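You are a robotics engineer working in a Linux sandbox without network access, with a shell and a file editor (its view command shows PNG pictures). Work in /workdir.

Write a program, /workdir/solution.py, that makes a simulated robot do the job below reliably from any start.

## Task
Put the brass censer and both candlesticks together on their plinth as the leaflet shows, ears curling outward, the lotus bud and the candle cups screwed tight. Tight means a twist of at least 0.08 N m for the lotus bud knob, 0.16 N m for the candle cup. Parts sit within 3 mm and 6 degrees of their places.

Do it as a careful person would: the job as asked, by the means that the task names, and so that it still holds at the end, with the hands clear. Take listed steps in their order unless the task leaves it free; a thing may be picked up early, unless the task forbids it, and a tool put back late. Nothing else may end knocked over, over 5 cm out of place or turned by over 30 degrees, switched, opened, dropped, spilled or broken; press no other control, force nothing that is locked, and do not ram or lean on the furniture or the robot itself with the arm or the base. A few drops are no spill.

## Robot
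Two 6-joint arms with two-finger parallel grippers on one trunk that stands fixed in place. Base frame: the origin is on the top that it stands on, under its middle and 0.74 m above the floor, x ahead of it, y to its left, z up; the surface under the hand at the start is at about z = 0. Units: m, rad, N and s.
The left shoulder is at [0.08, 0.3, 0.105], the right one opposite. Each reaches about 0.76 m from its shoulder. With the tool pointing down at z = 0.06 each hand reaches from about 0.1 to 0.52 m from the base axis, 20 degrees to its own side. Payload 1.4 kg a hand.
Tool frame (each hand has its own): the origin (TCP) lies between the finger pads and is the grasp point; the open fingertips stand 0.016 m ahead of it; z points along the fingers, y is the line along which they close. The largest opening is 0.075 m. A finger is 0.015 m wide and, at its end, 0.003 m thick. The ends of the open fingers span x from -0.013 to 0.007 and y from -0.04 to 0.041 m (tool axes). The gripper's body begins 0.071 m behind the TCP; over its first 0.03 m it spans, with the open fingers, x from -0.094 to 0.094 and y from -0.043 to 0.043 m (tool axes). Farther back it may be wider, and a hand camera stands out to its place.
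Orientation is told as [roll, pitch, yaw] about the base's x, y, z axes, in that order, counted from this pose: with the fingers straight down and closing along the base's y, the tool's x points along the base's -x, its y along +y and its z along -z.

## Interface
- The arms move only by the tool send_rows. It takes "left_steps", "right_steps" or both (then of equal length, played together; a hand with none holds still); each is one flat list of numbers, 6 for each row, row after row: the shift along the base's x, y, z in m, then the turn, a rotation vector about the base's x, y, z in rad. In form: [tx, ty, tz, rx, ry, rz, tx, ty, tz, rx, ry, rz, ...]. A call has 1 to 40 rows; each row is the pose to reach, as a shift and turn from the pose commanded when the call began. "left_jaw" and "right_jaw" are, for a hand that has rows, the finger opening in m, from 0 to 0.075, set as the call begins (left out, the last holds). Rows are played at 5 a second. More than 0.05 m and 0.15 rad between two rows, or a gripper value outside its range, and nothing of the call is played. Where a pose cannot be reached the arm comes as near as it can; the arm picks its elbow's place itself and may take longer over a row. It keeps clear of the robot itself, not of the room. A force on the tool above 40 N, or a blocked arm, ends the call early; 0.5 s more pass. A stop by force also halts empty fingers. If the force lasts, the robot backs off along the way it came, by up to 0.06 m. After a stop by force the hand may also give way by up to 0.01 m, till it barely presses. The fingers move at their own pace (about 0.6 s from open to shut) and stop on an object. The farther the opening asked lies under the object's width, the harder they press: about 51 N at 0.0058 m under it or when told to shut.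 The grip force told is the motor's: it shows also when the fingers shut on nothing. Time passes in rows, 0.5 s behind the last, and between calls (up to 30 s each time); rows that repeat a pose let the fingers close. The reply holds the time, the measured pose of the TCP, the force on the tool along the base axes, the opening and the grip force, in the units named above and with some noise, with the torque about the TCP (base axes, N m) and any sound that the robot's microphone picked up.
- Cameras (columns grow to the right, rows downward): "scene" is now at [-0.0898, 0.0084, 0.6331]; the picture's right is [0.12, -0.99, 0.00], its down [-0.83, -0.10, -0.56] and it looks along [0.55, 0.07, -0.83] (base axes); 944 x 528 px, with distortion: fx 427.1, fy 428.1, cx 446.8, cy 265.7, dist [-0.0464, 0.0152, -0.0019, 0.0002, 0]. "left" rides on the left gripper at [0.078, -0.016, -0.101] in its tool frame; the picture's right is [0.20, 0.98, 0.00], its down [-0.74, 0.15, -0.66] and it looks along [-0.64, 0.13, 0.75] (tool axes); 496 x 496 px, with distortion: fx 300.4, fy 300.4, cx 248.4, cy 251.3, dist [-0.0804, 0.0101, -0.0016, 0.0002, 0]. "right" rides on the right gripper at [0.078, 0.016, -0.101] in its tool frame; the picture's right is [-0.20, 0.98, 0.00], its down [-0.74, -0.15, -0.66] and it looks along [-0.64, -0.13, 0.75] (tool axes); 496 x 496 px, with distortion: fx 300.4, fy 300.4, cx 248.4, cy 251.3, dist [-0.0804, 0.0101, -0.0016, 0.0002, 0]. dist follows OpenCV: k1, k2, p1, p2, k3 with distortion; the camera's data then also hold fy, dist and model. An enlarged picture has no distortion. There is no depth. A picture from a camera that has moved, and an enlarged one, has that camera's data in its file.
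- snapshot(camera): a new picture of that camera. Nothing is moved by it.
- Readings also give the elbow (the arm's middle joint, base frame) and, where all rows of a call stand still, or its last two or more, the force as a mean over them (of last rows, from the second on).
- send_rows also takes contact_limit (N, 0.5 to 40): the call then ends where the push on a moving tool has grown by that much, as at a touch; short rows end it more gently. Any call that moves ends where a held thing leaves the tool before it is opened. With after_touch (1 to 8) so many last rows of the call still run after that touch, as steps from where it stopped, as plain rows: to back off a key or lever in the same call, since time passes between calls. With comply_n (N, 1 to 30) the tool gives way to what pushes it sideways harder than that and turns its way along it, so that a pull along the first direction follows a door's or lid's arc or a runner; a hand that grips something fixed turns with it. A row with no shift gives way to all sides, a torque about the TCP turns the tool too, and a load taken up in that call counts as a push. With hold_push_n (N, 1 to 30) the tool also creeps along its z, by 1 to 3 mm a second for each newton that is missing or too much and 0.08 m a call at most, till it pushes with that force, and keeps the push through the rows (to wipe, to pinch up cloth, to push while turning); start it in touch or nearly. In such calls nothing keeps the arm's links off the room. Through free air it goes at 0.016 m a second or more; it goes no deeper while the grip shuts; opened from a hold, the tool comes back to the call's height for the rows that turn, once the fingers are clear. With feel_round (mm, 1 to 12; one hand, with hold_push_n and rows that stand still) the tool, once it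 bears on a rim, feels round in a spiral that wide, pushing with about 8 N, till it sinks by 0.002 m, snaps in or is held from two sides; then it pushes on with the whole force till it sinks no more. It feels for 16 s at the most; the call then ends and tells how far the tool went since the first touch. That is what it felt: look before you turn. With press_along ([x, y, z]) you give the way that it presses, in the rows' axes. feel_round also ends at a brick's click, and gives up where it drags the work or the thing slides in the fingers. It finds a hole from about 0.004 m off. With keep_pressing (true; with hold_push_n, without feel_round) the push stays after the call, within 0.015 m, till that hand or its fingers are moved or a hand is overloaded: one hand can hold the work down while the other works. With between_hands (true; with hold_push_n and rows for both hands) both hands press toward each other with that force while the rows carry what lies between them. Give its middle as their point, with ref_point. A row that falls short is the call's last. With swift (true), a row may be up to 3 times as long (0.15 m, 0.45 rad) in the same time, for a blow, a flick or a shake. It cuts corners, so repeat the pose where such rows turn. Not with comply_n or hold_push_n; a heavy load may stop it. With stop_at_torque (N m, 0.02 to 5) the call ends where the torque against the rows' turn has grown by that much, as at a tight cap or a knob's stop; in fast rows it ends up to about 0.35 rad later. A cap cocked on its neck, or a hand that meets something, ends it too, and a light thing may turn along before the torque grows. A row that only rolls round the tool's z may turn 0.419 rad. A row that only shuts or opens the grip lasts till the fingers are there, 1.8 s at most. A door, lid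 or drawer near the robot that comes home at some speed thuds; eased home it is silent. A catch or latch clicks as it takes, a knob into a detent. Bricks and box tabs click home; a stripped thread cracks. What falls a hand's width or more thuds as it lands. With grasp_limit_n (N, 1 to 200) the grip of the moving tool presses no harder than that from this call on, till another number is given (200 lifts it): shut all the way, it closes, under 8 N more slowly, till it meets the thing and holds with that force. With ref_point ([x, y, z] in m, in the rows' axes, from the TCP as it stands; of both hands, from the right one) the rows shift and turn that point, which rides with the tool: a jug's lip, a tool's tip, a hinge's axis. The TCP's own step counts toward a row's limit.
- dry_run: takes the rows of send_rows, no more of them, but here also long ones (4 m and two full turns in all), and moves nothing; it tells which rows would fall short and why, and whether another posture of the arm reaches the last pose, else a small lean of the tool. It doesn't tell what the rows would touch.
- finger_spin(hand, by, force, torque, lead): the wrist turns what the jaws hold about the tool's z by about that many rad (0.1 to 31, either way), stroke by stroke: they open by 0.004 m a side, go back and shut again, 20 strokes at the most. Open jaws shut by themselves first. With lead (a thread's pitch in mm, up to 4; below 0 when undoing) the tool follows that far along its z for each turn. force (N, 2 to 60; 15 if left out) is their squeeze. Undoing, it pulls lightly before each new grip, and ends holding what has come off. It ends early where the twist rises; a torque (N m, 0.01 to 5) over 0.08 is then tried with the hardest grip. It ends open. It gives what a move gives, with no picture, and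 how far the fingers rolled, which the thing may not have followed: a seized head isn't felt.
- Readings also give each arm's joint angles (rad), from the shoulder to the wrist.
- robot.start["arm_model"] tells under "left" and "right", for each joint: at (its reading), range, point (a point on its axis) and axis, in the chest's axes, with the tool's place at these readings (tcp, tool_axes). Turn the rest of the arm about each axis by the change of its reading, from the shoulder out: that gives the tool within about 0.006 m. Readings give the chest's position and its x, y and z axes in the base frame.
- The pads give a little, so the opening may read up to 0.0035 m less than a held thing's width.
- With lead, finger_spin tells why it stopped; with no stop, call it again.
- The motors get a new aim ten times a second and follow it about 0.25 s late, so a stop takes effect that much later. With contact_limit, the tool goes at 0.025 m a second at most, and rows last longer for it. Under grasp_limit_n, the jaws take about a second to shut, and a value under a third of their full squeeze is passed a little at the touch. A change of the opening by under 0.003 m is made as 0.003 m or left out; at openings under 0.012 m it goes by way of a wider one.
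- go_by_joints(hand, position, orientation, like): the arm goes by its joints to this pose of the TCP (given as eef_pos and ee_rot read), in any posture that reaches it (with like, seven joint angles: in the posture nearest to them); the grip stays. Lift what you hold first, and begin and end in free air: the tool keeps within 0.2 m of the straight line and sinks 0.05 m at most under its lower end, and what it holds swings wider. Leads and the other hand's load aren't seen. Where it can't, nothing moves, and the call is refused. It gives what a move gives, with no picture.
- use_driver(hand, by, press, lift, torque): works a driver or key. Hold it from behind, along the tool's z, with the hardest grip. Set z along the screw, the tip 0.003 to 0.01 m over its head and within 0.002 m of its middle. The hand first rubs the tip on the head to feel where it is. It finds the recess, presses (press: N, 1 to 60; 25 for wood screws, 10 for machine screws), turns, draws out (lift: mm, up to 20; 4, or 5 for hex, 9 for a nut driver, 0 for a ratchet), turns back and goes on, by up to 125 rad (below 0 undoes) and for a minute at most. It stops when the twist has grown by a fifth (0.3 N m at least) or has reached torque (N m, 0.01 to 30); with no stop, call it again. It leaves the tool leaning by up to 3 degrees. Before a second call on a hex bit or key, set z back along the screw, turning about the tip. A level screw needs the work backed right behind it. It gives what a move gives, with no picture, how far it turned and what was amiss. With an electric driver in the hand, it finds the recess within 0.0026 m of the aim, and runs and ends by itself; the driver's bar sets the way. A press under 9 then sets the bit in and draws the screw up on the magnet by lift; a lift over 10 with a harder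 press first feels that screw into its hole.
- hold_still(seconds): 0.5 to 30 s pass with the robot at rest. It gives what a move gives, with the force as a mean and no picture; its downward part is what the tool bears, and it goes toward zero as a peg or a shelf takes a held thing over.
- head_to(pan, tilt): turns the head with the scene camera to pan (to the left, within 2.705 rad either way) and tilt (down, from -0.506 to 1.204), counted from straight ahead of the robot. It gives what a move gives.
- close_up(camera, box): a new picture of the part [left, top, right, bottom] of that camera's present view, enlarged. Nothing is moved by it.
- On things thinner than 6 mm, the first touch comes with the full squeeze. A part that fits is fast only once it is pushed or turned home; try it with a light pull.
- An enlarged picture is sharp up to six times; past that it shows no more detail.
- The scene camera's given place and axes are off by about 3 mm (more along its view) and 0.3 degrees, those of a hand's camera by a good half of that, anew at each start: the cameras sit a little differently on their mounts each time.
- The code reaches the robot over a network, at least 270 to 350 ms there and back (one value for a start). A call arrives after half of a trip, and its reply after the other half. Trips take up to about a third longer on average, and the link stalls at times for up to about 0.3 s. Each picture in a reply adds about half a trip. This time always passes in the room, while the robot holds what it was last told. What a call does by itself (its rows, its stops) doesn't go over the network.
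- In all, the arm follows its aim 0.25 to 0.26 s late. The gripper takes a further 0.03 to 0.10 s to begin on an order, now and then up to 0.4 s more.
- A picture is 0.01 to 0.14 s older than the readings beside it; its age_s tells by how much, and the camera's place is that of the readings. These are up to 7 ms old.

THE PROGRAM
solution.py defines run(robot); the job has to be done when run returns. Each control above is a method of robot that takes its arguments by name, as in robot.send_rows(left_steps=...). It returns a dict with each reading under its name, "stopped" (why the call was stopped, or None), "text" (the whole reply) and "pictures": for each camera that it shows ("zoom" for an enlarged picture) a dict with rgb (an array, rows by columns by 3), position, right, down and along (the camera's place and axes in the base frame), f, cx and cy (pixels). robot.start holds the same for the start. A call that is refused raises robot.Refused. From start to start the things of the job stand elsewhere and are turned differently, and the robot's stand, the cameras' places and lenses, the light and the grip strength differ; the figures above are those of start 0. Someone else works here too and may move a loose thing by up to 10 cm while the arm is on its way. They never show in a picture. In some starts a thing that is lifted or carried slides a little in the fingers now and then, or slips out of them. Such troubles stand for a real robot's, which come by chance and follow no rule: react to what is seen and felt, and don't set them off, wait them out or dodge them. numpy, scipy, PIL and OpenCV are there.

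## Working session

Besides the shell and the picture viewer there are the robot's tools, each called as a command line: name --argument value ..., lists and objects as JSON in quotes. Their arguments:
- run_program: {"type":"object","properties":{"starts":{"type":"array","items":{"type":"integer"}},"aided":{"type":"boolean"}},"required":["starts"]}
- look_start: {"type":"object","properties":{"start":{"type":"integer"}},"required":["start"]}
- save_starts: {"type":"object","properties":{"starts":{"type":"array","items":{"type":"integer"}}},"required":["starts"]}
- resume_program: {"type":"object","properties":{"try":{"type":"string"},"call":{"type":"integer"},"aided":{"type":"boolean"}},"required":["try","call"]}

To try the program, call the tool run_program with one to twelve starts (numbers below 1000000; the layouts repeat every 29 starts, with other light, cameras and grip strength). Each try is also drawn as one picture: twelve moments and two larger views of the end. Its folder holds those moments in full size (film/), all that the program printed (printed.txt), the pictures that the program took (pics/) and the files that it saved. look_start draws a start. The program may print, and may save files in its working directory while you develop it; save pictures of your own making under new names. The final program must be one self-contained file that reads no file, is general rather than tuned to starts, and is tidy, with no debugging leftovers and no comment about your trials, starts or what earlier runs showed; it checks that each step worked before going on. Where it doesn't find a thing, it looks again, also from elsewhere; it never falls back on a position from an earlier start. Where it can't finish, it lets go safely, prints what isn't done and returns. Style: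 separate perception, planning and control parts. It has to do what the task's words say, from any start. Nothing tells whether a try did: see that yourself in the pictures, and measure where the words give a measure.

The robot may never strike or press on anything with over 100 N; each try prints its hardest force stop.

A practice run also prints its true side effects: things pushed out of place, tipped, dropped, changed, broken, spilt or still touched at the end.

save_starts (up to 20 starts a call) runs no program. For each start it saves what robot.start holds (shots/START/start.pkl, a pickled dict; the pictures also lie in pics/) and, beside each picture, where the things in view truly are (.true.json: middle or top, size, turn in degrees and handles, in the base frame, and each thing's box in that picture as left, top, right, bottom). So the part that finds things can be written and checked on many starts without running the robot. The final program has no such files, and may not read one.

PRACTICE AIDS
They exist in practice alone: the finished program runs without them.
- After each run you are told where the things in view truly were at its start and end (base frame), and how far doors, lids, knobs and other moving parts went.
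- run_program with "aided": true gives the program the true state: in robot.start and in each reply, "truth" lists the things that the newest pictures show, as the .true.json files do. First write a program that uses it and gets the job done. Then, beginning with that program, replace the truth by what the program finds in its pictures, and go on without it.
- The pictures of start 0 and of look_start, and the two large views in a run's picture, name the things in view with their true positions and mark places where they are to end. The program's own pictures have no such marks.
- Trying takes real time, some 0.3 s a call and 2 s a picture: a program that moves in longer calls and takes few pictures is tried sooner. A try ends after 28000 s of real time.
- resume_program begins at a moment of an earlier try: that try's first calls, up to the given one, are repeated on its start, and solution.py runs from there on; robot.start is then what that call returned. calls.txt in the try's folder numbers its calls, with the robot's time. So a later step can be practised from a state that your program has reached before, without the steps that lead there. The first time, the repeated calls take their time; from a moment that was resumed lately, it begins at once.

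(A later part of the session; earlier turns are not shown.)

```bash
cd /workdir; cat src/80_job*
```

```text
# =============================================================================
# The job
# =============================================================================

class Job:
    """Works through the leaflet's steps, always from what the scene is seen to be."""

    TRIES_FOR_A_STEP = 24
    TRIES_WITH_A_GRIP = 7

    def __init__(self, robot):
        rng = np.random.default_rng(0)
        self.driver, self.scene = Driver(robot), Scene()
        self.mover = Mover(self.driver, self.scene, rng)
        self.lookout = Lookout(self.driver, self.scene, self.mover, rng)
        self.planner = Planner(self.driver.arms, self.scene, rng)
        self.hands = Hands(self.driver, self.scene, self.mover, self.lookout, self.planner)
        self.move, self.sought = None, []

    def assemble(self):
        tries, troubles = collections.Counter(), 0
        while seats := self.scene.pending() or self.final_check():
            tries[seats[0].shape] += 1
            try:
                if troubles:
                    self.recover(troubles)
                self.advance(seats)
                troubles = 0
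            except (Trouble, np.linalg.LinAlgError) as trouble:
                log("TROUBLE", trouble)  #D
                troubles += 1
                if tries[seats[0].shape] > self.TRIES_FOR_A_STEP:
                    raise Trouble(str(trouble)) from trouble
            if tries[seats[0].shape] > 2 * self.TRIES_FOR_A_STEP:
                raise Trouble(f"the {seats[0].shape.name} cannot be brought to its seat")
            checkpoint(self)  #D

    def advance(self, seats):
        """Does the next piece of work toward finishing the seats of one step."""
        if self.scene.grip:
            return self.deliver(self.scene.grip, self.move)
        missing = self.scene.missing()
        if missing and (missing != self.sought or seats[0].shape in missing):
            self.lookout.search()
            self.sought = self.scene.missing()
            if self.scene.pending() != seats:
                return None
        for seat in seats:
            if seat.part:
                return self.hands.tighten(seat)
        self.move = self.planner.next_move(seats)
        log("MOVE", self.move.part.shape.name, self.move.part.pose[:3, 3].round(3), self.move.grasp.side, self.move.part.shape.holds.index(self.move.grasp.hold), round(np.arccos(-self.move.grasp.pose[2, 2]) / DEG), round(self.move.grasp.cost, 1), self.move.seat and (bool(self.move.seat.base), self.move.seat.pose[:3, 3].round(3)))  #D
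        return self.hands.take(self.move)

    def deliver(self, grip, move):
        """Brings the gripped part to its seat, by way of the other hand if need be; else sets it down."""
        move.tries += 1
        arm, seat = self.driver.arms[grip.side], move.seat
        if seat and (seat.base is None or seat.base.part) and move.tries <= self.TRIES_WITH_A_GRIP:
            if spin := self.planner.target(seat).spin_for(arm, grip):
                return self.hands.put(seat, *spin)
            if handover := self.planner.handover(grip, seat):
                log("HANDOVER", round(handover.cost, 1), grip.part.shape.holds.index(handover.taking.hold), handover.tool[:3, 3].round(3))  #D
                return self.hands.hand_over(handover)
        return self.set_down(grip)

    def set_down(self, grip):
        seat = self.planner.place_to_rest(grip)
        log("SET DOWN", seat.pose[:3, 3].round(3))  #D
        self.hands.put(seat, *self.planner.target(seat).spin_for(self.driver.arms[grip.side], grip))

    def recover(self, troubles):
        """Gets the hands clear after trouble; if it lasts, looks at everything anew."""
        self.hands.get_clear()
        if troubles > 1:
            if not self.scene.grip:
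                for side in SIDES:
                    self.mover.rise(side)
                    self.mover.park(side)
            self.lookout.check_plinth()
            for direction in self.lookout.HEAD_SEARCH:
                self.lookout.scan(self.driver.turn_head(*direction))

    def final_check(self):
        """Parks the arms and looks the set over. Returns the seats that need more work."""
        with contextlib.suppress(Trouble):
            self.hands.get_clear()
            for side in SIDES:
                self.mover.park(side)
            self.lookout.scan(self.lookout.face(self.scene.plinth.part.middle, 150) or self.driver.snapshot("scene"))
        return self.scene.pending()

    def let_go(self):
        """Leaves whatever is held on the table, and parks the arms."""
        with contextlib.suppress(Trouble):
            self.hands.get_clear()
        for _ in range(3):
            with contextlib.suppress(Trouble):
                if self.scene.grip:
                    self.set_down(self.scene.grip)
        for side in SIDES:
            with contextlib.suppress(Trouble):
                self.hands.get_clear()
                self.mover.park(side)

    def undone(self):
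        return [f"{seat.shape.name} not {'tight' if seat.part else 'in place'}" for seat in self.scene.seats if not seat.done]


def run(robot):
    robot = Recorder(robot)  #D
    job = Job(robot)
    try:
        job.lookout.survey()
        after_survey(job)  #D
        job.assemble()
        print("The censer and both candlesticks are assembled on the plinth.")
    except Trouble as trouble:
        job.let_go()
        print(f"Stopped: {trouble}. Not done: {', '.join(job.undone())}.")
    log("END", job.undone(), "cpu", time.process_time())  #D
```

```bash
cd /workdir; cat src/75_hands*
```

```text
# =============================================================================
# Control: taking, seating and screwing
# =============================================================================

class Hands:
    """The work at the parts. engaged tells which hands are at one, with the hold that each uses."""

    STAND_OFF = 0.12
    LIGHT_PRESS, FIRM_PRESS = 3.0, 16.0
    TAPS = np.array([(0, 0), (0, 0), (1.1, 0), (-1.1, 0), (0, 1.1), (0, -1.1)]) * MM

    def __init__(self, driver, scene, mover, lookout, planner):
        self.driver, self.scene, self.mover, self.lookout, self.planner = driver, scene, mover, lookout, planner
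        self.engaged, self.free_height = {}, None

    def glide(self, side, pose, *arguments, **options):
        self.mover.check(side, self.driver.glide(side, pose, *arguments, **options))

    def approach(self, side, tool, jaw=None):
        """Takes a hand to a pose, and looks from a way off whether things still stand as known."""
        arm = self.driver.arms[side]
        route = self.mover.route(side, arm.solve(tool, 0.0, self.driver.payload[side]), jaw or 0.0)
        far = np.flatnonzero(norm(arm.forward(route)[:, :3, 3] - tool[:3, 3]) > self.STAND_OFF)
        pause = min(far[-1] + 1, len(route) - 1) if len(far) else 0
        if pause:
            self.mover.follow(side, route[:pause], jaw and min(jaw, self.driver.width(side)))
        if self.lookout.review(side, tool[:3, 3]):
            raise Trouble("things have been moved")
        self.mover.follow(side, route[pause:], jaw)

    def enter(self, grasp, tool):
        """Brings the open fingers around a part from in front of it."""
        side = grasp.side
        if norm(apply(inverse(tool), self.driver.pose(side)[:3, 3])[:2]) > 5 * MM:
            self.glide(side, self.mover.backed_off(side, tool))
        self.engaged[side] = grasp.hold
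        self.glide(side, tool @ shift(z=-12 * MM))
        self.glide(side, tool, 0.006)

    def check_width(self, side, hold, name):
        log("  shut", self.driver.width(side), self.driver.readings[side + "_gripper_force"])  #D
        if abs(self.driver.width(side) + MM - hold.width) > 4.5 * MM:
            raise Trouble(f"the fingers have not shut on the {name}")

    def shut_on(self, part, grasp):
        """Grips a measured part; returns the grip."""
        side, tool = grasp.side, part.pose @ grasp.pose
        self.enter(grasp, tool)
        log("  at grasp", mm(difference(self.driver.pose(side), tool)))  #D
        pose = inverse(self.driver.pose(side)) @ part.pose
        self.mover.check(side, self.driver.set_jaw(side, 0.0))
        self.check_width(side, grasp.hold, part.shape.name)
        pose[1, 3] -= apply(pose, grasp.hold.point)[1]
        self.driver.load_point[side] = apply(pose, part.shape.centre)
        return Grip(side, part, grasp.hold, pose)

    def open_and_leave(self, side):
        """Takes all force off a part, opens the fingers, and backs off along them."""
        here, hold = self.driver.pose(side), self.engaged.pop(side)
        self.driver.trim[side] = np.zeros(6)
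        self.driver.glide(side, here, learn=False, payload=0.0)
        self.driver.set_jaw(side, hold.opening)
        self.glide(side, self.mover.backed_off(side, here), learn=False)

    def get_clear(self):
        """Takes the hands away from the parts that they are at; a gripped part is lifted free."""
        for side in list(self.engaged):
            if self.mover.grip(side):
                here = self.driver.pose(side)
                del self.engaged[side]
                self.glide(side, shift(z=max(self.free_height - here[2, 3], 0)) @ here, 0.006,
                           payload=self.scene.grip.part.shape.mass)
            else:
                self.open_and_leave(side)

    def take(self, move):
        """Picks a loose part up."""
        part, grasp, side = move.part, move.grasp, move.grasp.side
        self.mover.park(OTHER[side])
        with self.planner.trying(side, part.pose @ grasp.pose):
            self.approach(side, self.mover.backed_off(side, part.pose @ grasp.pose), grasp.hold.opening)
            self.lookout.locate(part)
            spot, tool = self.planner.source(part), part.pose @ grasp.pose
            if not np.isfinite(spot.costs(self.driver.arms[side], grasp.hold, tool[None], strict=0.4)[0]):
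                raise Trouble(f"the {part.shape.name} needs another grasp")
            if not self.driver.can_reach(side, [tool, shift(z=spot.rise) @ tool]):
                raise Trouble(f"the {side} hand does not get at the {part.shape.name} this way")
            grip = self.shut_on(part, grasp)
            self.scene.forget(part)
            self.scene.grip, self.free_height = grip, tool[2, 3] + spot.rise
            self.glide(side, shift(z=spot.rise) @ tool, 0.008, payload=part.shape.mass)
            if spot.snug:
                self.shed_block(grip, spot, tool)
            del self.engaged[side]
        log("  lifted", mm(difference(self.driver.pose(side), shift(z=spot.rise) @ tool)), self.driver.width(side))  #D
        self.lookout.measure_grip()

    def shed_block(self, grip, spot, tool):
        """If the light block has come up with an ear, sets it down again and rocks the ear out of it."""
        side, mouth = grip.side, standing(*spot.pose[:2, 3], EAR_POST.high[2] / 2, yaw_of(spot.pose))
        for rocking in 3 * DEG, 6 * DEG, None:
            if not self.lookout.block_hangs(grip):
                return
            self.glide(side, tool, 0.006, learn=False)
            if rocking:
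                heights = np.arange(0, 0.024, 0.0008)
                angles = rocking * np.sin(heights / 0.0008 * np.pi / 3)
                lifts = np.array([shift(z=height) for height in heights])
                poses = lifts @ mouth @ turn(0, angles) @ turn(1, angles / 2) @ inverse(mouth) @ tool
                arm = self.driver.arms[side]
                self.mover.check(side, self.driver.trace(side, poses[arm.margin(arm.solve(poses)) > 0]))
                self.glide(side, shift(z=spot.rise) @ tool, 0.008)
        grip.part.pose = spot.pose
        self.scene.fill(Seat(EAR), grip.part)
        raise Trouble("the ear sticks in its block")

    def hand_over(self, handover):
        """Passes the gripped part to the other hand."""
        giver, taking, part = self.scene.grip.side, handover.taking, self.scene.grip.part
        self.mover.park(taking.side)
        self.mover.travel(giver, self.driver.arms[giver].solve(handover.tool))
        self.lookout.measure_grip()
        before = self.driver.arms[taking.side].solve(part.pose @ taking.pose @ shift(z=-BACK_OFF))
        self.mover.travel(taking.side, before, taking.hold.opening)
        probe = self.lookout.sight_offered(taking.side)
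        grip = self.shut_on(probe, taking)
        self.engaged[giver], grip.part = self.scene.grip.hold, part
        self.scene.grip = grip
        del self.engaged[taking.side]
        self.glide(taking.side, self.driver.pose(taking.side), learn=False, payload=part.shape.mass)
        self.open_and_leave(giver)
        self.lookout.measure_grip()

    def put(self, seat, spin, sweep):
        """Brings the gripped part to a seat, lowers it home, and lets it go."""
        grip, side = self.scene.grip, self.scene.grip.side
        arm = self.driver.arms[side]

        def tool(height, aside=(0, 0)):
            return seat.raised(height) @ shift(*aside) @ turn(2, spin) @ inverse(grip.pose)

        arrivals = np.array([tool(seat.entry + height) for height in (26 * MM, 20 * MM, 14 * MM, HOVER)])
        self.mover.park(OTHER[side])
        q = arm.solve(arrivals)
        roomy = (arm.margin(q) > JOINT_MARGIN) & (self.mover.gaps(side, np.nan_to_num(q)) > LEAST_GAP)
        self.approach(side, arrivals[np.argmax(roomy) if roomy.any() else -1])
        if seat.base:
            ways = [tool(seat.entry + 3 * MM), tool(0), tool(0) @ shift(z=-BACK_OFF)]
            ways += [seat.pose @ turn(2, spin - share * sweep) @ inverse(grip.pose) for share in (0.5, 1) if seat.twist]
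            self.lookout.watch(seat, Body(seat.shape, ways[0] @ grip.pose), side, ways)
        self.lookout.measure_grip(seat if seat.base else None)
        if not np.isfinite(self.planner.target(seat).costs(arm, grip.hold, tool(0)[None], strict=0.2)[0]):
            raise Trouble(f"the {seat.shape.name} has shifted in the fingers")
        self.engaged[side], self.free_height = grip.hold, tool(seat.entry + HOVER)[2, 3]
        for aside in self.TAPS:
            if seat.base:
                self.line_up(seat, functools.partial(tool, aside=aside))
            if self.lower(seat, functools.partial(tool, aside=aside)):
                break
            self.glide(side, tool(seat.entry + 5 * MM), 0.006, learn=False, payload=seat.shape.mass)
        else:
            raise Trouble(f"the {seat.shape.name} does not go into its seat")
        grip.part.pose = self.driver.pose(side) @ grip.pose
        self.scene.fill(seat, grip.part)
        seat.tight = False
        if seat.twist:
            self.turn(seat, Grasp(side, grip.hold, inverse(grip.pose)), spin, spin - sweep, self.LIGHT_PRESS)
        self.open_and_leave(side)
        if seat.base:
            self.lookout.inspect(seat)
        else:
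            self.lookout.locate(grip.part)

    def line_up(self, seat, tool):
        """Holds the gripped part just over its seat, until the pictures show it in line."""
        grip, side = self.scene.grip, self.scene.grip.side

        def miss():
            return difference(self.driver.pose(side) @ grip.pose, tool(seat.entry) @ grip.pose)

        play = 1.3 * MM if seat.base is self.scene.plinth else 0.8 * MM
        self.glide(side, tool(seat.entry + 6 * MM), 0.004)
        for _ in range(4):
            for height in (4 * MM, 2.5 * MM, 2.5 * MM, 2.5 * MM, 2.5 * MM):
                if miss()[2] < 4.5 * MM and norm(miss()[:2]) < 0.75 * play:
                    break
                self.glide(side, tool(seat.entry + height), 0.004)
                log("   settle", mm(miss()))  #D
            self.lookout.measure_grip(seat)
            log("  miss", mm(miss()), self.driver.width(side))  #D
            if norm(miss()[:2]) < play and norm(miss()[3:]) < 1.5 * DEG:
                return

    def lower(self, seat, tool):
        """Lowers the gripped part. Returns whether it went home."""
        grip, side = self.scene.grip, self.scene.grip.side
        home = THREAD * (seat.twist > 0)

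        def height():
            return (self.driver.pose(side) @ grip.pose)[2, 3] - seat.pose[2, 3]

        for stage in np.arange(seat.entry - 7 * MM, 5 * MM, -30 * MM):
            self.glide(side, tool(stage), 0.003 if stage > seat.entry - 0.01 else 0.006, learn=False)
            log("  down", round(stage / MM), mm(difference(self.driver.pose(side), tool(stage))))  #D
            if height() > stage + 4.5 * MM:
                return False
        self.glide(side, tool(home - 2 * MM), 0.004, learn=False, payload=-0.1, late=True)
        log("  home", mm(difference(self.driver.pose(side), tool(home))), self.driver.readings[side + "_wrist_force"])  #D
        return -5 * MM < height() - home < 2.5 * MM or not seat.base

    def stroke_poses(self, seat, grasp, azimuths):
        return seat.raised(seat.error(seat.part)[1]) @ turn(2, azimuths) @ grasp.pose

    def turn(self, seat, grasp, begin, end, press, limit=None):
        """Shuts on a screwed part and turns it clockwise, pressing down.

        With a limit (N m) the turn ends where the twist reaches it. Returns whether it did.
        """
        side, load = grasp.side, -press / GRAVITY
        self.driver.load_point[side] = apply(inverse(grasp.pose), grasp.hold.point)
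        start = self.stroke_poses(seat, grasp, np.full(6, begin))
        loads = np.interp(range(6), (2, 5), (self.driver.payload[side], load))
        self.mover.check(side, self.driver.trace(side, start, loads, jaw=0.0))
        self.check_width(side, grasp.hold, seat.shape.name)
        azimuths = np.linspace(begin, end, int((begin - end) / (0.05 if limit else 0.125)) + 2)[1:]
        stopped = self.driver.trace(side, self.stroke_poses(seat, grasp, azimuths), stop_at_torque=limit or 0.7)
        local = inverse(seat.pose) @ self.driver.pose(side) @ inverse(grasp.pose)
        log("  turn", press, limit, round(begin / DEG), round(end / DEG), round(wrap(yaw_of(local) - end) / DEG), (local[:3, 3] / MM).round(1), round(lean_of(local) / DEG, 1), stopped, self.driver.readings[side + "_wrist_force"], self.driver.readings[side + "_moment"], self.driver.width(side))  #D
        turned = wrap(begin - yaw_of(local))
        sunk = min(max(turned, 0) / (2 * np.pi) * PITCH, max(seat.error(seat.part)[1], 0))
        seat.part.pose = seat.part.pose @ shift(z=-sunk)
        if stopped and not (limit and "torque" in stopped):
            self.mover.check(side, stopped)
        return bool(stopped) and turned < 25 * DEG

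    def come_round(self, seat, stroke, azimuth):
        """Lets a screwed part go, and takes the open hand around it to an azimuth."""
        grasp, side = stroke.grasp, stroke.grasp.side
        middle = (stroke.begin + stroke.end) / 2
        now = middle + wrap(yaw_of(inverse(seat.pose) @ self.driver.pose(side) @ inverse(grasp.pose)) - middle)
        if self.driver.payload[side]:
            loads = np.linspace(self.driver.payload[side], 0, 3)[1:]
            self.mover.check(side, self.driver.trace(side, self.stroke_poses(seat, grasp, np.full(2, now)), loads))
        azimuths = np.r_[[now] * 3, np.linspace(now, azimuth, int(abs(azimuth - now) / 0.13) + 2)[1:], azimuth]
        self.mover.check(side, self.driver.trace(side, self.stroke_poses(seat, grasp, azimuths), jaw=grasp.hold.opening))

    @contextlib.contextmanager
    def around(self, seat, press, longest):
        """Keeps open fingers around a screwed part for a while; gives the stroke that they are to make."""
        stroke = self.planner.stroke(seat, press, longest)
        if stroke is None:
            raise Trouble(f"no hand can turn the {seat.shape.name}")
        grasp, side = stroke.grasp, stroke.grasp.side
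        log("STROKE", side, press, round(np.arccos(-grasp.pose[2, 2]) / DEG), (np.array([stroke.entry, stroke.begin, stroke.end]) / DEG).round(), round(stroke.cost, 1))  #D
        self.mover.park(OTHER[side])
        tools = self.stroke_poses(seat, grasp, np.r_[stroke.entry, np.linspace(stroke.begin, stroke.end, 4)])
        with self.planner.trying(side, tools[0]):
            self.approach(side, self.mover.backed_off(side, tools[0]), grasp.hold.opening)
            self.lookout.watch(seat, seat.part, side, tools)
            self.lookout.inspect(seat)
            self.enter(grasp, self.stroke_poses(seat, grasp, stroke.entry))
            yield stroke
            self.come_round(seat, stroke, stroke.entry)
            self.open_and_leave(side)

    def run_down(self, seat):
        """Screws a part down lightly, until it is seen to sit on its base."""
        with self.around(seat, self.LIGHT_PRESS, 10) as stroke:
            each, idle = (stroke.begin - stroke.end) / (2 * np.pi) * PITCH, 0
            while (height := seat.error(seat.part)[1]) > 0.5 * MM and idle < 2:
                count = int(min(6, np.ceil(height / each)))
                for _ in range(count):
                    self.come_round(seat, stroke, stroke.begin)
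                    self.turn(seat, stroke.grasp, stroke.begin, stroke.end, self.LIGHT_PRESS * (1 + idle))
                self.come_round(seat, stroke, stroke.entry)
                self.lookout.inspect(seat)
                idle += height - seat.error(seat.part)[1] < 0.3 * count * each
        if height > THREAD - MM:
            self.scene.fill(Seat(seat.shape), seat.part)
        if height > 1.5 * MM:
            raise Trouble(f"the {seat.shape.name} does not screw down")

    def tighten(self, seat):
        """Screws a part home, pressing so that what it sits on bears the twist, until that is felt twice."""
        if seat.error(seat.part)[1] > 0.8 * MM:
            self.run_down(seat)
        felt = 0
        with self.around(seat, self.FIRM_PRESS, 5) as stroke:
            for _ in range(12):
                self.come_round(seat, stroke, stroke.begin)
                held = self.turn(seat, stroke.grasp, stroke.begin, stroke.end, self.FIRM_PRESS, 1.3 * seat.twist)
                felt = felt + 1 if held else 0
                if felt == 2:
                    self.come_round(seat, stroke, stroke.begin)
                    self.turn(seat, stroke.grasp, stroke.begin, stroke.end, self.FIRM_PRESS, 2.2 * seat.twist)
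                    break
        self.lookout.inspect(seat)
        seat.tight = felt == 2 and seat.error(seat.part)[1] < 1.2 * MM
        if not seat.tight:
            raise Trouble(f"the {seat.shape.name} is not felt to be tight")
```

```bash
cd /workdir; cat src/70_look*
```

```text
# =============================================================================
# Control: keeping an eye on things
# =============================================================================

class Lookout:
    """Takes pictures and keeps the scene up to date from them.

    puzzles are where brass was seen but no part made out. unseen weighs the places to be searched.
    """

    TOUR = ((0.35, 0.41, 0.23, -0.55, 0.75, -0.3), (0.41, 0.36, 0.24, -0.75, 0.63, 0.65),
            (0.3, 0.33, 0.22, -0.44, 0.78, -0.35), (0.35, 0.29, 0.25, -0.91, 0.78, -0.35),
            (0.36, 0.27, 0.21, -0.48, 0.36, -0.27), (0.37, 0.25, 0.26, -0.35, 0.49, 0.53),
            (0.3, 0.16, 0.22, -0.9, 0.55, 0.24), (0.24, 0.08, 0.21, -0.54, 0.68, -0.71),
            (0.26, 0.06, 0.23, -0.09, 0.73, 0.16), (0.4, 0.02, 0.21, -0.44, 0.52, 0.18),
            (0.42, 0.13, 0.26, 0.23, 0.6, -0.38), (0.36, 0.17, 0.21, 0.1, 0.48, 0.24))
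    HEAD_TOUR = (0.4, 0.75), (-0.4, 0.75), (0, 0.6), (0, 0.95)
    HEAD_SEARCH = (0, 1.05), (0.9, 1.0), (-0.9, 1.0)
    LOOKS = 18
    PLACES = np.array([place for place in level_grid((-0.01, 0.64), (-0.81, 0.82), 0.03, 0.03).reshape(-1, 3)
                       if 0.1 < np.hypot(place[0] - 0.06, abs(place[1]) - 0.3) < 0.6 and norm(place) > 0.1])

    def __init__(self, driver, scene, mover, rng):
        self.driver, self.scene, self.mover, self.rng = driver, scene, mover, rng
        self.puzzles, self.unseen = [], np.ones(len(self.PLACES))

    def blockers(self, without=()):
        bodies = self.scene.things() + self.mover.bodies("left") + self.mover.bodies("right")
        return [body for body in bodies if body not in without]

    # --- Getting to know the robot and the table

    def survey(self):
        """Calibrates the arms and cameras, and finds all things."""
        views = self.calibrate()
        leaflet = find_leaflet(self.driver.rig.landmarks, self.rng)
        self.scene.fixtures += [leaflet] if leaflet else []
        self.search()
        if not self.scene.plinth.part:
            raise Trouble("the plinth is nowhere to be seen")
        self.level(views)
        self.measure_plinth(self.scene.plinth.part)
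        self.scene.note_table()

    def calibrate(self):
        """Takes overlapping pictures with all cameras and adjusts the rig to them; returns the views."""
        driver, views = self.driver, []
        for side, arm in driver.arms.items():
            place = driver.pose(side)[:2, 3]
            driver.swing(side, [arm.backward(tool_pose([*place, *way[:1]], 0, way[1])) for way in ((0.165, 0.15), (0.23, 0.6))])
            driver.relax(side)
            self.mover.travel(side, parked(arm))
        views += [driver.turn_head(*direction) for direction in self.HEAD_TOUR]
        views.append(driver.close_up("scene", np.array([[0.55, 0.25, 0.1], [0.55, -0.25, 0.1]]), 0.05))
        for side, arm in driver.arms.items():
            for x, y, z, heading, tilt, roll in self.TOUR:
                tool = tool_pose([x, y * arm.sign, z], heading * arm.sign, tilt) @ turn(2, roll * arm.sign)
                self.mover.travel(side, arm.backward(tool))
                views.append(driver.snapshot(side))
            self.mover.travel(side, parked(arm))
        fitting = driver.rig.calibrate(views)
        log("cal", fitting)  #D
        if np.median(fitting) < 15:
            raise Trouble("the pictures show too little to calibrate the arms")
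        return views

    def level(self, views):
        """Lays the calibrated frame's z = 0 on the table, as the standing parts show it from several sides."""
        points, spreads, masks = [], [], [past_fingers(view) for view in views]
        for part in [part for part in self.scene.loose if lean_of(part.pose) < DEG]:
            seeing = [view for view, mask in zip(views, masks) if view.inside(pixels := view.pixels(part.box)).all()
                      and mask[tuple(pixels.astype(int).T[::-1])].all()]
            seeing = [views[0]] + sorted(seeing, key=lambda view: -view.scale_at(part.middle))[:4]
            probe = Body(part.shape, part.pose, spread(4, 4, 5, 0.3, 0.3, 3))
            fit_bodies([probe], seeing, self.scene.things([part]), reach=6 * MM)
            if probe.support > SURE - 0.1:
                points.append(probe.pose[:3, 3])
                spreads.append(np.hypot(probe.doubt[2, 2] ** 0.5, 0.4 * MM))
        change = table_plane(np.reshape(points, (-1, 3)), np.array(spreads))
        log("level", mm(difference(change, np.eye(4))), "rest", (apply(change, np.reshape(points, (-1, 3)))[:, 2] / MM).round(1), (np.array(spreads) / MM).round(1))  #D
        self.driver.rig.move_frame(change)
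        eye = self.driver.wide_view("scene").eye
        for body in self.scene.things():
            height, ray = body.pose[2, 3] * (lean_of(body.pose) > DEG), apply(change, body.pose[:3, 3]) - eye
            body.pose = make_pose(body.pose[:3, :3], eye + ray * (height - eye[2]) / ray[2])

    def measure_plinth(self, plinth):
        self.face(plinth.middle, 150)
        views = [self.driver.close_up("scene", apply(plinth.pose, [[x, 0, PLINTH_TOP]]), 0.085) for x in (-0.125, 0, 0.125)]
        plinth.pose, plinth.doubt = standing(*plinth.pose[:2, 3], 0, yaw_of(plinth.pose)), spread(5, 5, 0.15, 0.03, 0.03, 2)
        self.fit([plinth], [view for view in views if view], [self.scene.plinth.part], 9 * MM, "plinth")
        plinth.pose = standing(*plinth.pose[:2, 3], 0, yaw_of(plinth.pose))

    # --- Finding things

    def search(self):
        """Looks until all is found: from the head, and then with an arm posed to show what was hidden."""
        boards = [body for body in self.scene.fixtures if body.shape.look == "paper"]
        self.unseen[:] = ~hidden(self.driver.wide_view("scene").eye, self.PLACES, boards)
        for side in SIDES:
            self.mover.park(side)
        for attempt in range(self.LOOKS):
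            if self.scene.plinth.part and not self.scene.missing():
                break
            if attempt < len(self.HEAD_SEARCH):
                self.scan(self.driver.turn_head(*self.HEAD_SEARCH[attempt]))
            elif attempt == len(self.HEAD_SEARCH):
                self.check_seats()
            else:
                with contextlib.suppress(Trouble):
                    self.look_from_elsewhere()

    def look_from_elsewhere(self):
        driver, lookouts = self.driver, {}
        for side, arm in driver.arms.items():
            own = (self.PLACES[:, 1] * arm.sign > -0.05) & (self.unseen > 0.02 * self.unseen.max())
            if own.any():
                lookouts[side] = best_lookout(arm, driver.wide_view(side), driver.rig.mounts[side],
                                              driver.wide_view("scene").eye, self.PLACES[own], self.unseen[own],
                                              self.scene, self.rng)
        side = max(lookouts, key=lambda side: lookouts[side][0])
        log("  lookout", side, round(lookouts[side][0], 1), "of", self.unseen.sum().round(1), lookouts[side][2].round(2))  #D
        self.mover.park(OTHER[side])
        self.mover.travel(side, lookouts[side][1], WIDE_OPEN)
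        self.review(side, lookouts[side][2], 200)

    def review(self, side, point, border=130):
        """Looks around a point from the head and from a hand. Returns whether anything has changed."""
        view = self.face(point, border) or self.driver.snapshot("scene")
        return self.scan(view) | self.scan(self.driver.snapshot(side))

    def scan(self, view):
        """Forgets the parts that a wide view shows to be gone, and notes new ones. Returns whether there were any."""
        scene = self.scene
        if not scene.plinth.part:
            scene.plinth.part = find_plinth(view, self.blockers())
        before = [part for part in scene.things() if part.shape.holds]
        shares = dict(zip(before, brass_shown(view, before, self.blockers(before))))
        log("  scan", view.camera, [(p.shape.name[-4:], round(float(a), 2), round(float(b), 2), round(float(c), 2)) for p, (a, b, c) in shares.items() if a > 0.3 and b < 0.75])  #D
        keep("scan", view, bodies=[(b.shape.name, b.pose) for b in scene.things()], qs=dict(self.driver.q))  #D
        for part, (shown, _, bare) in shares.items():
            if shown > 0.35 and bare > 0.5 and (view.camera == "scene" or well_seen(view, part.middle[None], [])[0]):
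                scene.forget(part)
        if scene.missing():
            self.unseen[well_seen(view, self.PLACES, self.blockers(scene.things()))] *= 0.15
            self.unseen[well_seen(view, self.PLACES, self.blockers())] *= 0.3
        tried = [] if scene.missing() else list(self.puzzles)
        while blobs := [(place, radius) for place, radius in brass_blobs(view, self.blockers())
                        if all(norm(place - other) > 0.012 for other in tried)]:
            tried.append(blobs[0][0])
            part = self.examine(view.camera, *blobs[0])
            if not part:
                self.note_puzzle(blobs[0][0])
                continue
            scene.loose.append(part)
            scene.fixtures += post_under(part)
            if scene.shortage(part.shape) < 0:
                twins = [twin for twin in scene.loose if twin.shape is part.shape]
                unseen = [twin for twin in twins if twin in shares and shares[twin][0] <= 0.35]
                for twin in unseen or [min(twins, key=lambda twin: twin.support)]:
                    scene.forget(twin)
        return set(before) != {part for part in scene.things() if part.shape.holds}

    def note_puzzle(self, place):
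        if all(norm(place - other) > 0.02 for other in self.puzzles):
            self.unseen[norm(self.PLACES - place) < 0.04] += 3
        self.puzzles.append(place)

    def examine(self, camera, place, radius):
        """The part that a patch of brass is: standing as usual, or else a missing one that has fallen."""
        view, known, plinth = self.driver.close_up(camera, place[None], radius + 0.035), self.blockers(), self.scene.plinth.part
        if view is None:
            return None
        part = identify(view, place, radius, [(shape, rest) for shape in PARTS for rest in usual_rests(shape)], known)
        if not part and self.scene.table is not None:
            on_plinth = plinth.shape.distance(apply(inverse(plinth.pose), place[None]))[0] < 0.01
            part = identify(view, place, radius, [(shape, shift(z=height) @ rest) for shape in self.scene.missing()
                                                  for rest in shape.rests for height in (0, PLINTH_TOP)[:1 + on_plinth]], known)
        log("  blob", camera, place.round(3), round(radius, 3), part and (part.shape.name, part.pose[:3, 3].round(4), round(part.support, 2), round(lean_of(part.pose) / DEG)))  #D
        keep("blob", view, place=place, radius=radius, bodies=[(b.shape.name, b.pose) for b in self.scene.things()], qs=dict(self.driver.q), post=[(part.shape.name, part.pose)] if part else [])  #D
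        return part

    def check_plinth(self):
        """Finds the plinth anew; if it has been moved, all that is on it goes along."""
        known = self.scene.plinth.part
        found = find_plinth(self.face(known.middle, 150) or self.driver.snapshot("scene"), self.blockers([known]))
        if found:
            offset = inverse(known.pose) @ found.pose
            found.pose = found.pose @ turn(2, np.pi * (offset[0, 0] < 0))
            self.measure_plinth(found)
            if found.support > LIKELY and norm(difference(found.pose, known.pose) * [1, 1, 0, 0, 0, 0.15]) > 3 * MM:
                self.scene.carry(self.scene.plinth, found.pose @ inverse(known.pose))

    def check_seats(self):
        """Looks whether missing parts are in or on their seats."""
        for seat in self.scene.seats if self.scene.table is not None else ():
            if not seat.part and seat.base.part and self.scene.shortage(seat.shape) > 0:
                heights = {0.0, THREAD * (seat.twist > 0), min(seat.entry, 0.02)}
                parts = [Body(seat.shape, seat.raised(height), spread(3, 3, 1.5, 4, 4, 4)) for height in heights]
                views = self.zooms(np.concatenate([part.box for part in parts]))
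                for part in parts:
                    self.fit([part], views, tag="seat")
                part = max(parts, key=lambda part: part.support)
                if part.support > SURE and brass_shown(views[0], [part], [])[0][1] > 0.7:
                    self.settle(seat, part)

    def settle(self, seat, part):
        """Notes a part as seated if it is, and else as loose."""
        self.scene.forget(part)
        self.scene.fill(seat if seat.base and seat.takes(part) else Seat(part.shape), part)

    # --- Measuring things

    def face(self, point, border=70):
        """Turns the head to a point unless that is well in view; returns the new view, if any."""
        view = self.driver.wide_view("scene")
        if view.inside(view.pixels(point), border):
            return None
        way = point - view.eye
        return self.driver.turn_head(np.arctan2(way[1], way[0]), min(1.2, np.arctan2(-way[2], norm(way[:2]))))

    def zooms(self, points):
        """Enlarged pictures of points, from the head and from each hand that has them before its camera."""
        middle = points.mean(0)
        self.face(middle)
        cameras = [side for side in SIDES if norm(self.driver.pose(side)[:3, 3] - middle) < 0.6]
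        views = [self.driver.close_up(camera, points, 0.009) for camera in ["scene", *cameras]]
        return [view for view in views if view]

    def watch(self, seat, part, side, tools):
        """Poses the idle arm to show a part at its seat from the side, clear of the other at all its tool poses."""
        driver, idle, arm = self.driver, OTHER[side], self.driver.arms[side]
        busy = [robot_bodies(side, arm.frames(q, arm.true_links), driver.width(side))
                for q in [*arm.solve(np.array(tools)), driver.q[side]] if np.isfinite(q).all()]
        guide, members = self.guide(seat)
        posture = best_watch(driver.arms[idle], driver.wide_view(idle), driver.rig.mounts[idle], driver.width(idle),
                             [part, guide], self.scene.things([seat.part, *members]),
                             apply(tools[0], driver.rig.mounts[side][:3, 3]), busy, self.scene.floor(), self.rng)
        log("  watch", idle, None if posture is None else (driver.arms[idle].forward(posture)[:3, 3] - seat.pose[:3, 3]).round(2))  #D
        if posture is not None:
            with contextlib.suppress(Trouble):
                self.mover.travel(idle, posture)

    def fit(self, bodies, views, without=(), reach=4 * MM, tag=""):
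        prior = [(b.shape if b.shape.name == "stack" else b.shape.name, b.pose, b.doubt) for b in bodies]  #D
        fitted = fit_bodies(bodies, views, self.blockers([*bodies, *without]), reach)
        log_fit(self, tag, bodies, views, fitted, prior, without, reach)  #D
        return fitted

    def locate(self, part):
        """Measures a loose part, and with it the hand that is about to take it."""
        upright = lean_of(part.pose) < 1.5 * DEG and abs(part.pose[2, 3]) < 3 * MM
        tilt = 0.2 if upright else 2 if part.shape is EAR else 5
        part.doubt = spread(3, 3, 0.5 if upright else 1.2, tilt, tilt, 4)
        views = self.fit([part], self.zooms(part.box), reach=9 * MM, tag="locate")
        if part.support < LIKELY:
            self.scene.forget(part)
            raise Trouble(f"the {part.shape.name} is not where it was")
        self.driver.adopt(views)

    def guide(self, seat):
        """What a seat is on, as one body with its origin at the seat's mouth, and the parts that this is made of."""
        on_plinth = seat.base is self.scene.plinth
        parts = [seat.base.part] if on_plinth else [p for p in self.scene.stack(seat.base) if p is not seat.part]
        guide = merged(parts, seat.raised(seat.entry))
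        guide.doubt = spread(0.6, 0.6, 0.15, 0.03, 0.03, 0.15) if on_plinth else spread(1, 1, 0.2, 0.1, 0.1, 1)
        return guide, parts

    def around(self, seat):
        """Points around the mouth of a seat."""
        span = 0.05 if seat.base is self.scene.plinth else 0.03
        return apply(seat.raised(seat.entry - 0.02), [(x, y, 0) for x in (-span, span) for y in (-span, span)])

    def measure_grip(self, seat=None):
        """Measures how the gripped part sits in the hand, and with it the seat that it is near.

        It is taken to sit as before, unless it fits the pictures clearly better as having slid or swung.
        """
        grip = self.scene.grip
        part, tool = grip.part, self.driver.pose(grip.side)
        part.pose = tool @ grip.pose
        views = self.zooms(np.r_[part.box, self.around(seat)] if seat else part.box)
        guide, members = self.guide(seat) if seat else (None, [])
        fits = []
        for body in grip_guesses(grip, tool):
            bodies = [body] + ([copy.copy(guide)] if seat else [])
            fitted = self.fit(bodies, views, [part] + members, tag="grip")
            fits.append((body.support - 1.5 / (body.count + 5) + 0.06 * (not fits), bodies, fitted))
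            if max(fit[0] for fit in fits) > SURE + 0.05 - 0.06 * (len(fits) > 2):
                break
        merit, bodies, views = best = max(fits, key=lambda fit: fit[0])
        if merit < LIKELY + 0.08:
            raise Trouble(f"the {part.shape.name} cannot be made out in the hand")
        self.driver.adopt(views)
        part.pose = bodies[0].pose
        grip.pose = inverse(self.driver.pose(grip.side)) @ part.pose
        self.driver.load_point[grip.side] = apply(grip.pose, part.shape.centre)
        if grip.anchor is None or best is not fits[0] or bodies[0].count > grip.anchored_by:
            grip.anchor, grip.anchored_by = grip.pose, bodies[0].count
        if seat:
            self.note_guide(seat, bodies[1])

    def block_hangs(self, grip):
        """Whether the tenon of a lifted ear is seen to be still in wood."""
        tenon = Body(TENON, self.driver.pose(grip.side) @ grip.pose)
        hands = [body for body in self.blockers() if body.shape.look == "robot"]
        shares = np.array([brass_shown(view, [tenon], hands)[0] for view in self.zooms(tenon.box)])
        log("  tenon", shares.round(2).tolist())  #D
        return shares[:, 0] @ shares[:, 2] > 0.6 * max(shares[:, 0].sum(), 0.3)

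    def sight_offered(self, side):
        """The gripped part as the other hand sees it."""
        part = self.scene.grip.part
        probe = Body(part.shape, part.pose, spread(1.5, 1.5, 1.5, 0.5, 0.5, 0.5))
        view = self.driver.close_up(side, part.box, 0.009)
        views = self.fit([probe], [view] if view else [], [part], 6 * MM, "offered")
        if probe.support < LIKELY:
            raise Trouble(f"the {side} hand does not see the {part.shape.name}")
        self.driver.adopt(views)
        return probe

    def note_guide(self, seat, guide):
        """Shifts and turns what a seat is on to where it was seen."""
        if guide.support < LIKELY - 0.15:
            raise Trouble(f"the {seat.base.shape.name} is not where it was")
        mouth = seat.raised(seat.entry)
        self.scene.carry(seat.base, standing(*guide.pose[:2, 3], mouth[2, 3], yaw_of(guide.pose)) @ inverse(mouth))

    def inspect(self, seat):
        """Measures how a part sits in its seat: as it should, unless another pose fits the pictures clearly better."""
        part = seat.part
        guide, members = self.guide(seat)
        views = self.zooms(np.r_[part.box, self.around(seat)])
        tilt = 0.2 if seat.base is self.scene.plinth else 1.0
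        tries = []
        for doubt in spread(1, 1, 1.5 if seat.twist else 0.3, tilt, tilt, 2), spread(2, 2, 2, 2, 2, 3):
            bodies = [Body(part.shape, part.pose, doubt), copy.copy(guide)]
            tries.append((bodies, self.fit(bodies, views, [part] + members, tag="inspect")))
        (probe, guide), views = max(tries, key=lambda fit: fit[0][0].support + 0.04 * (fit is tries[0]))
        if probe.support < LIKELY + 0.03:
            self.scene.forget(part)
            raise Trouble(f"the {part.shape.name} is not seen in its seat")
        self.note_guide(seat, guide)
        self.driver.adopt(views)
        part.pose = probe.pose
        log("  SEAT", part.shape.name, (np.array(seat.error(part)) / [MM, MM, DEG]).round(1), round(lean_of(part.pose) / DEG, 1))  #D
        self.settle(seat, part)
        if not seat.part:
            raise Trouble(f"the {part.shape.name} does not sit right")
```

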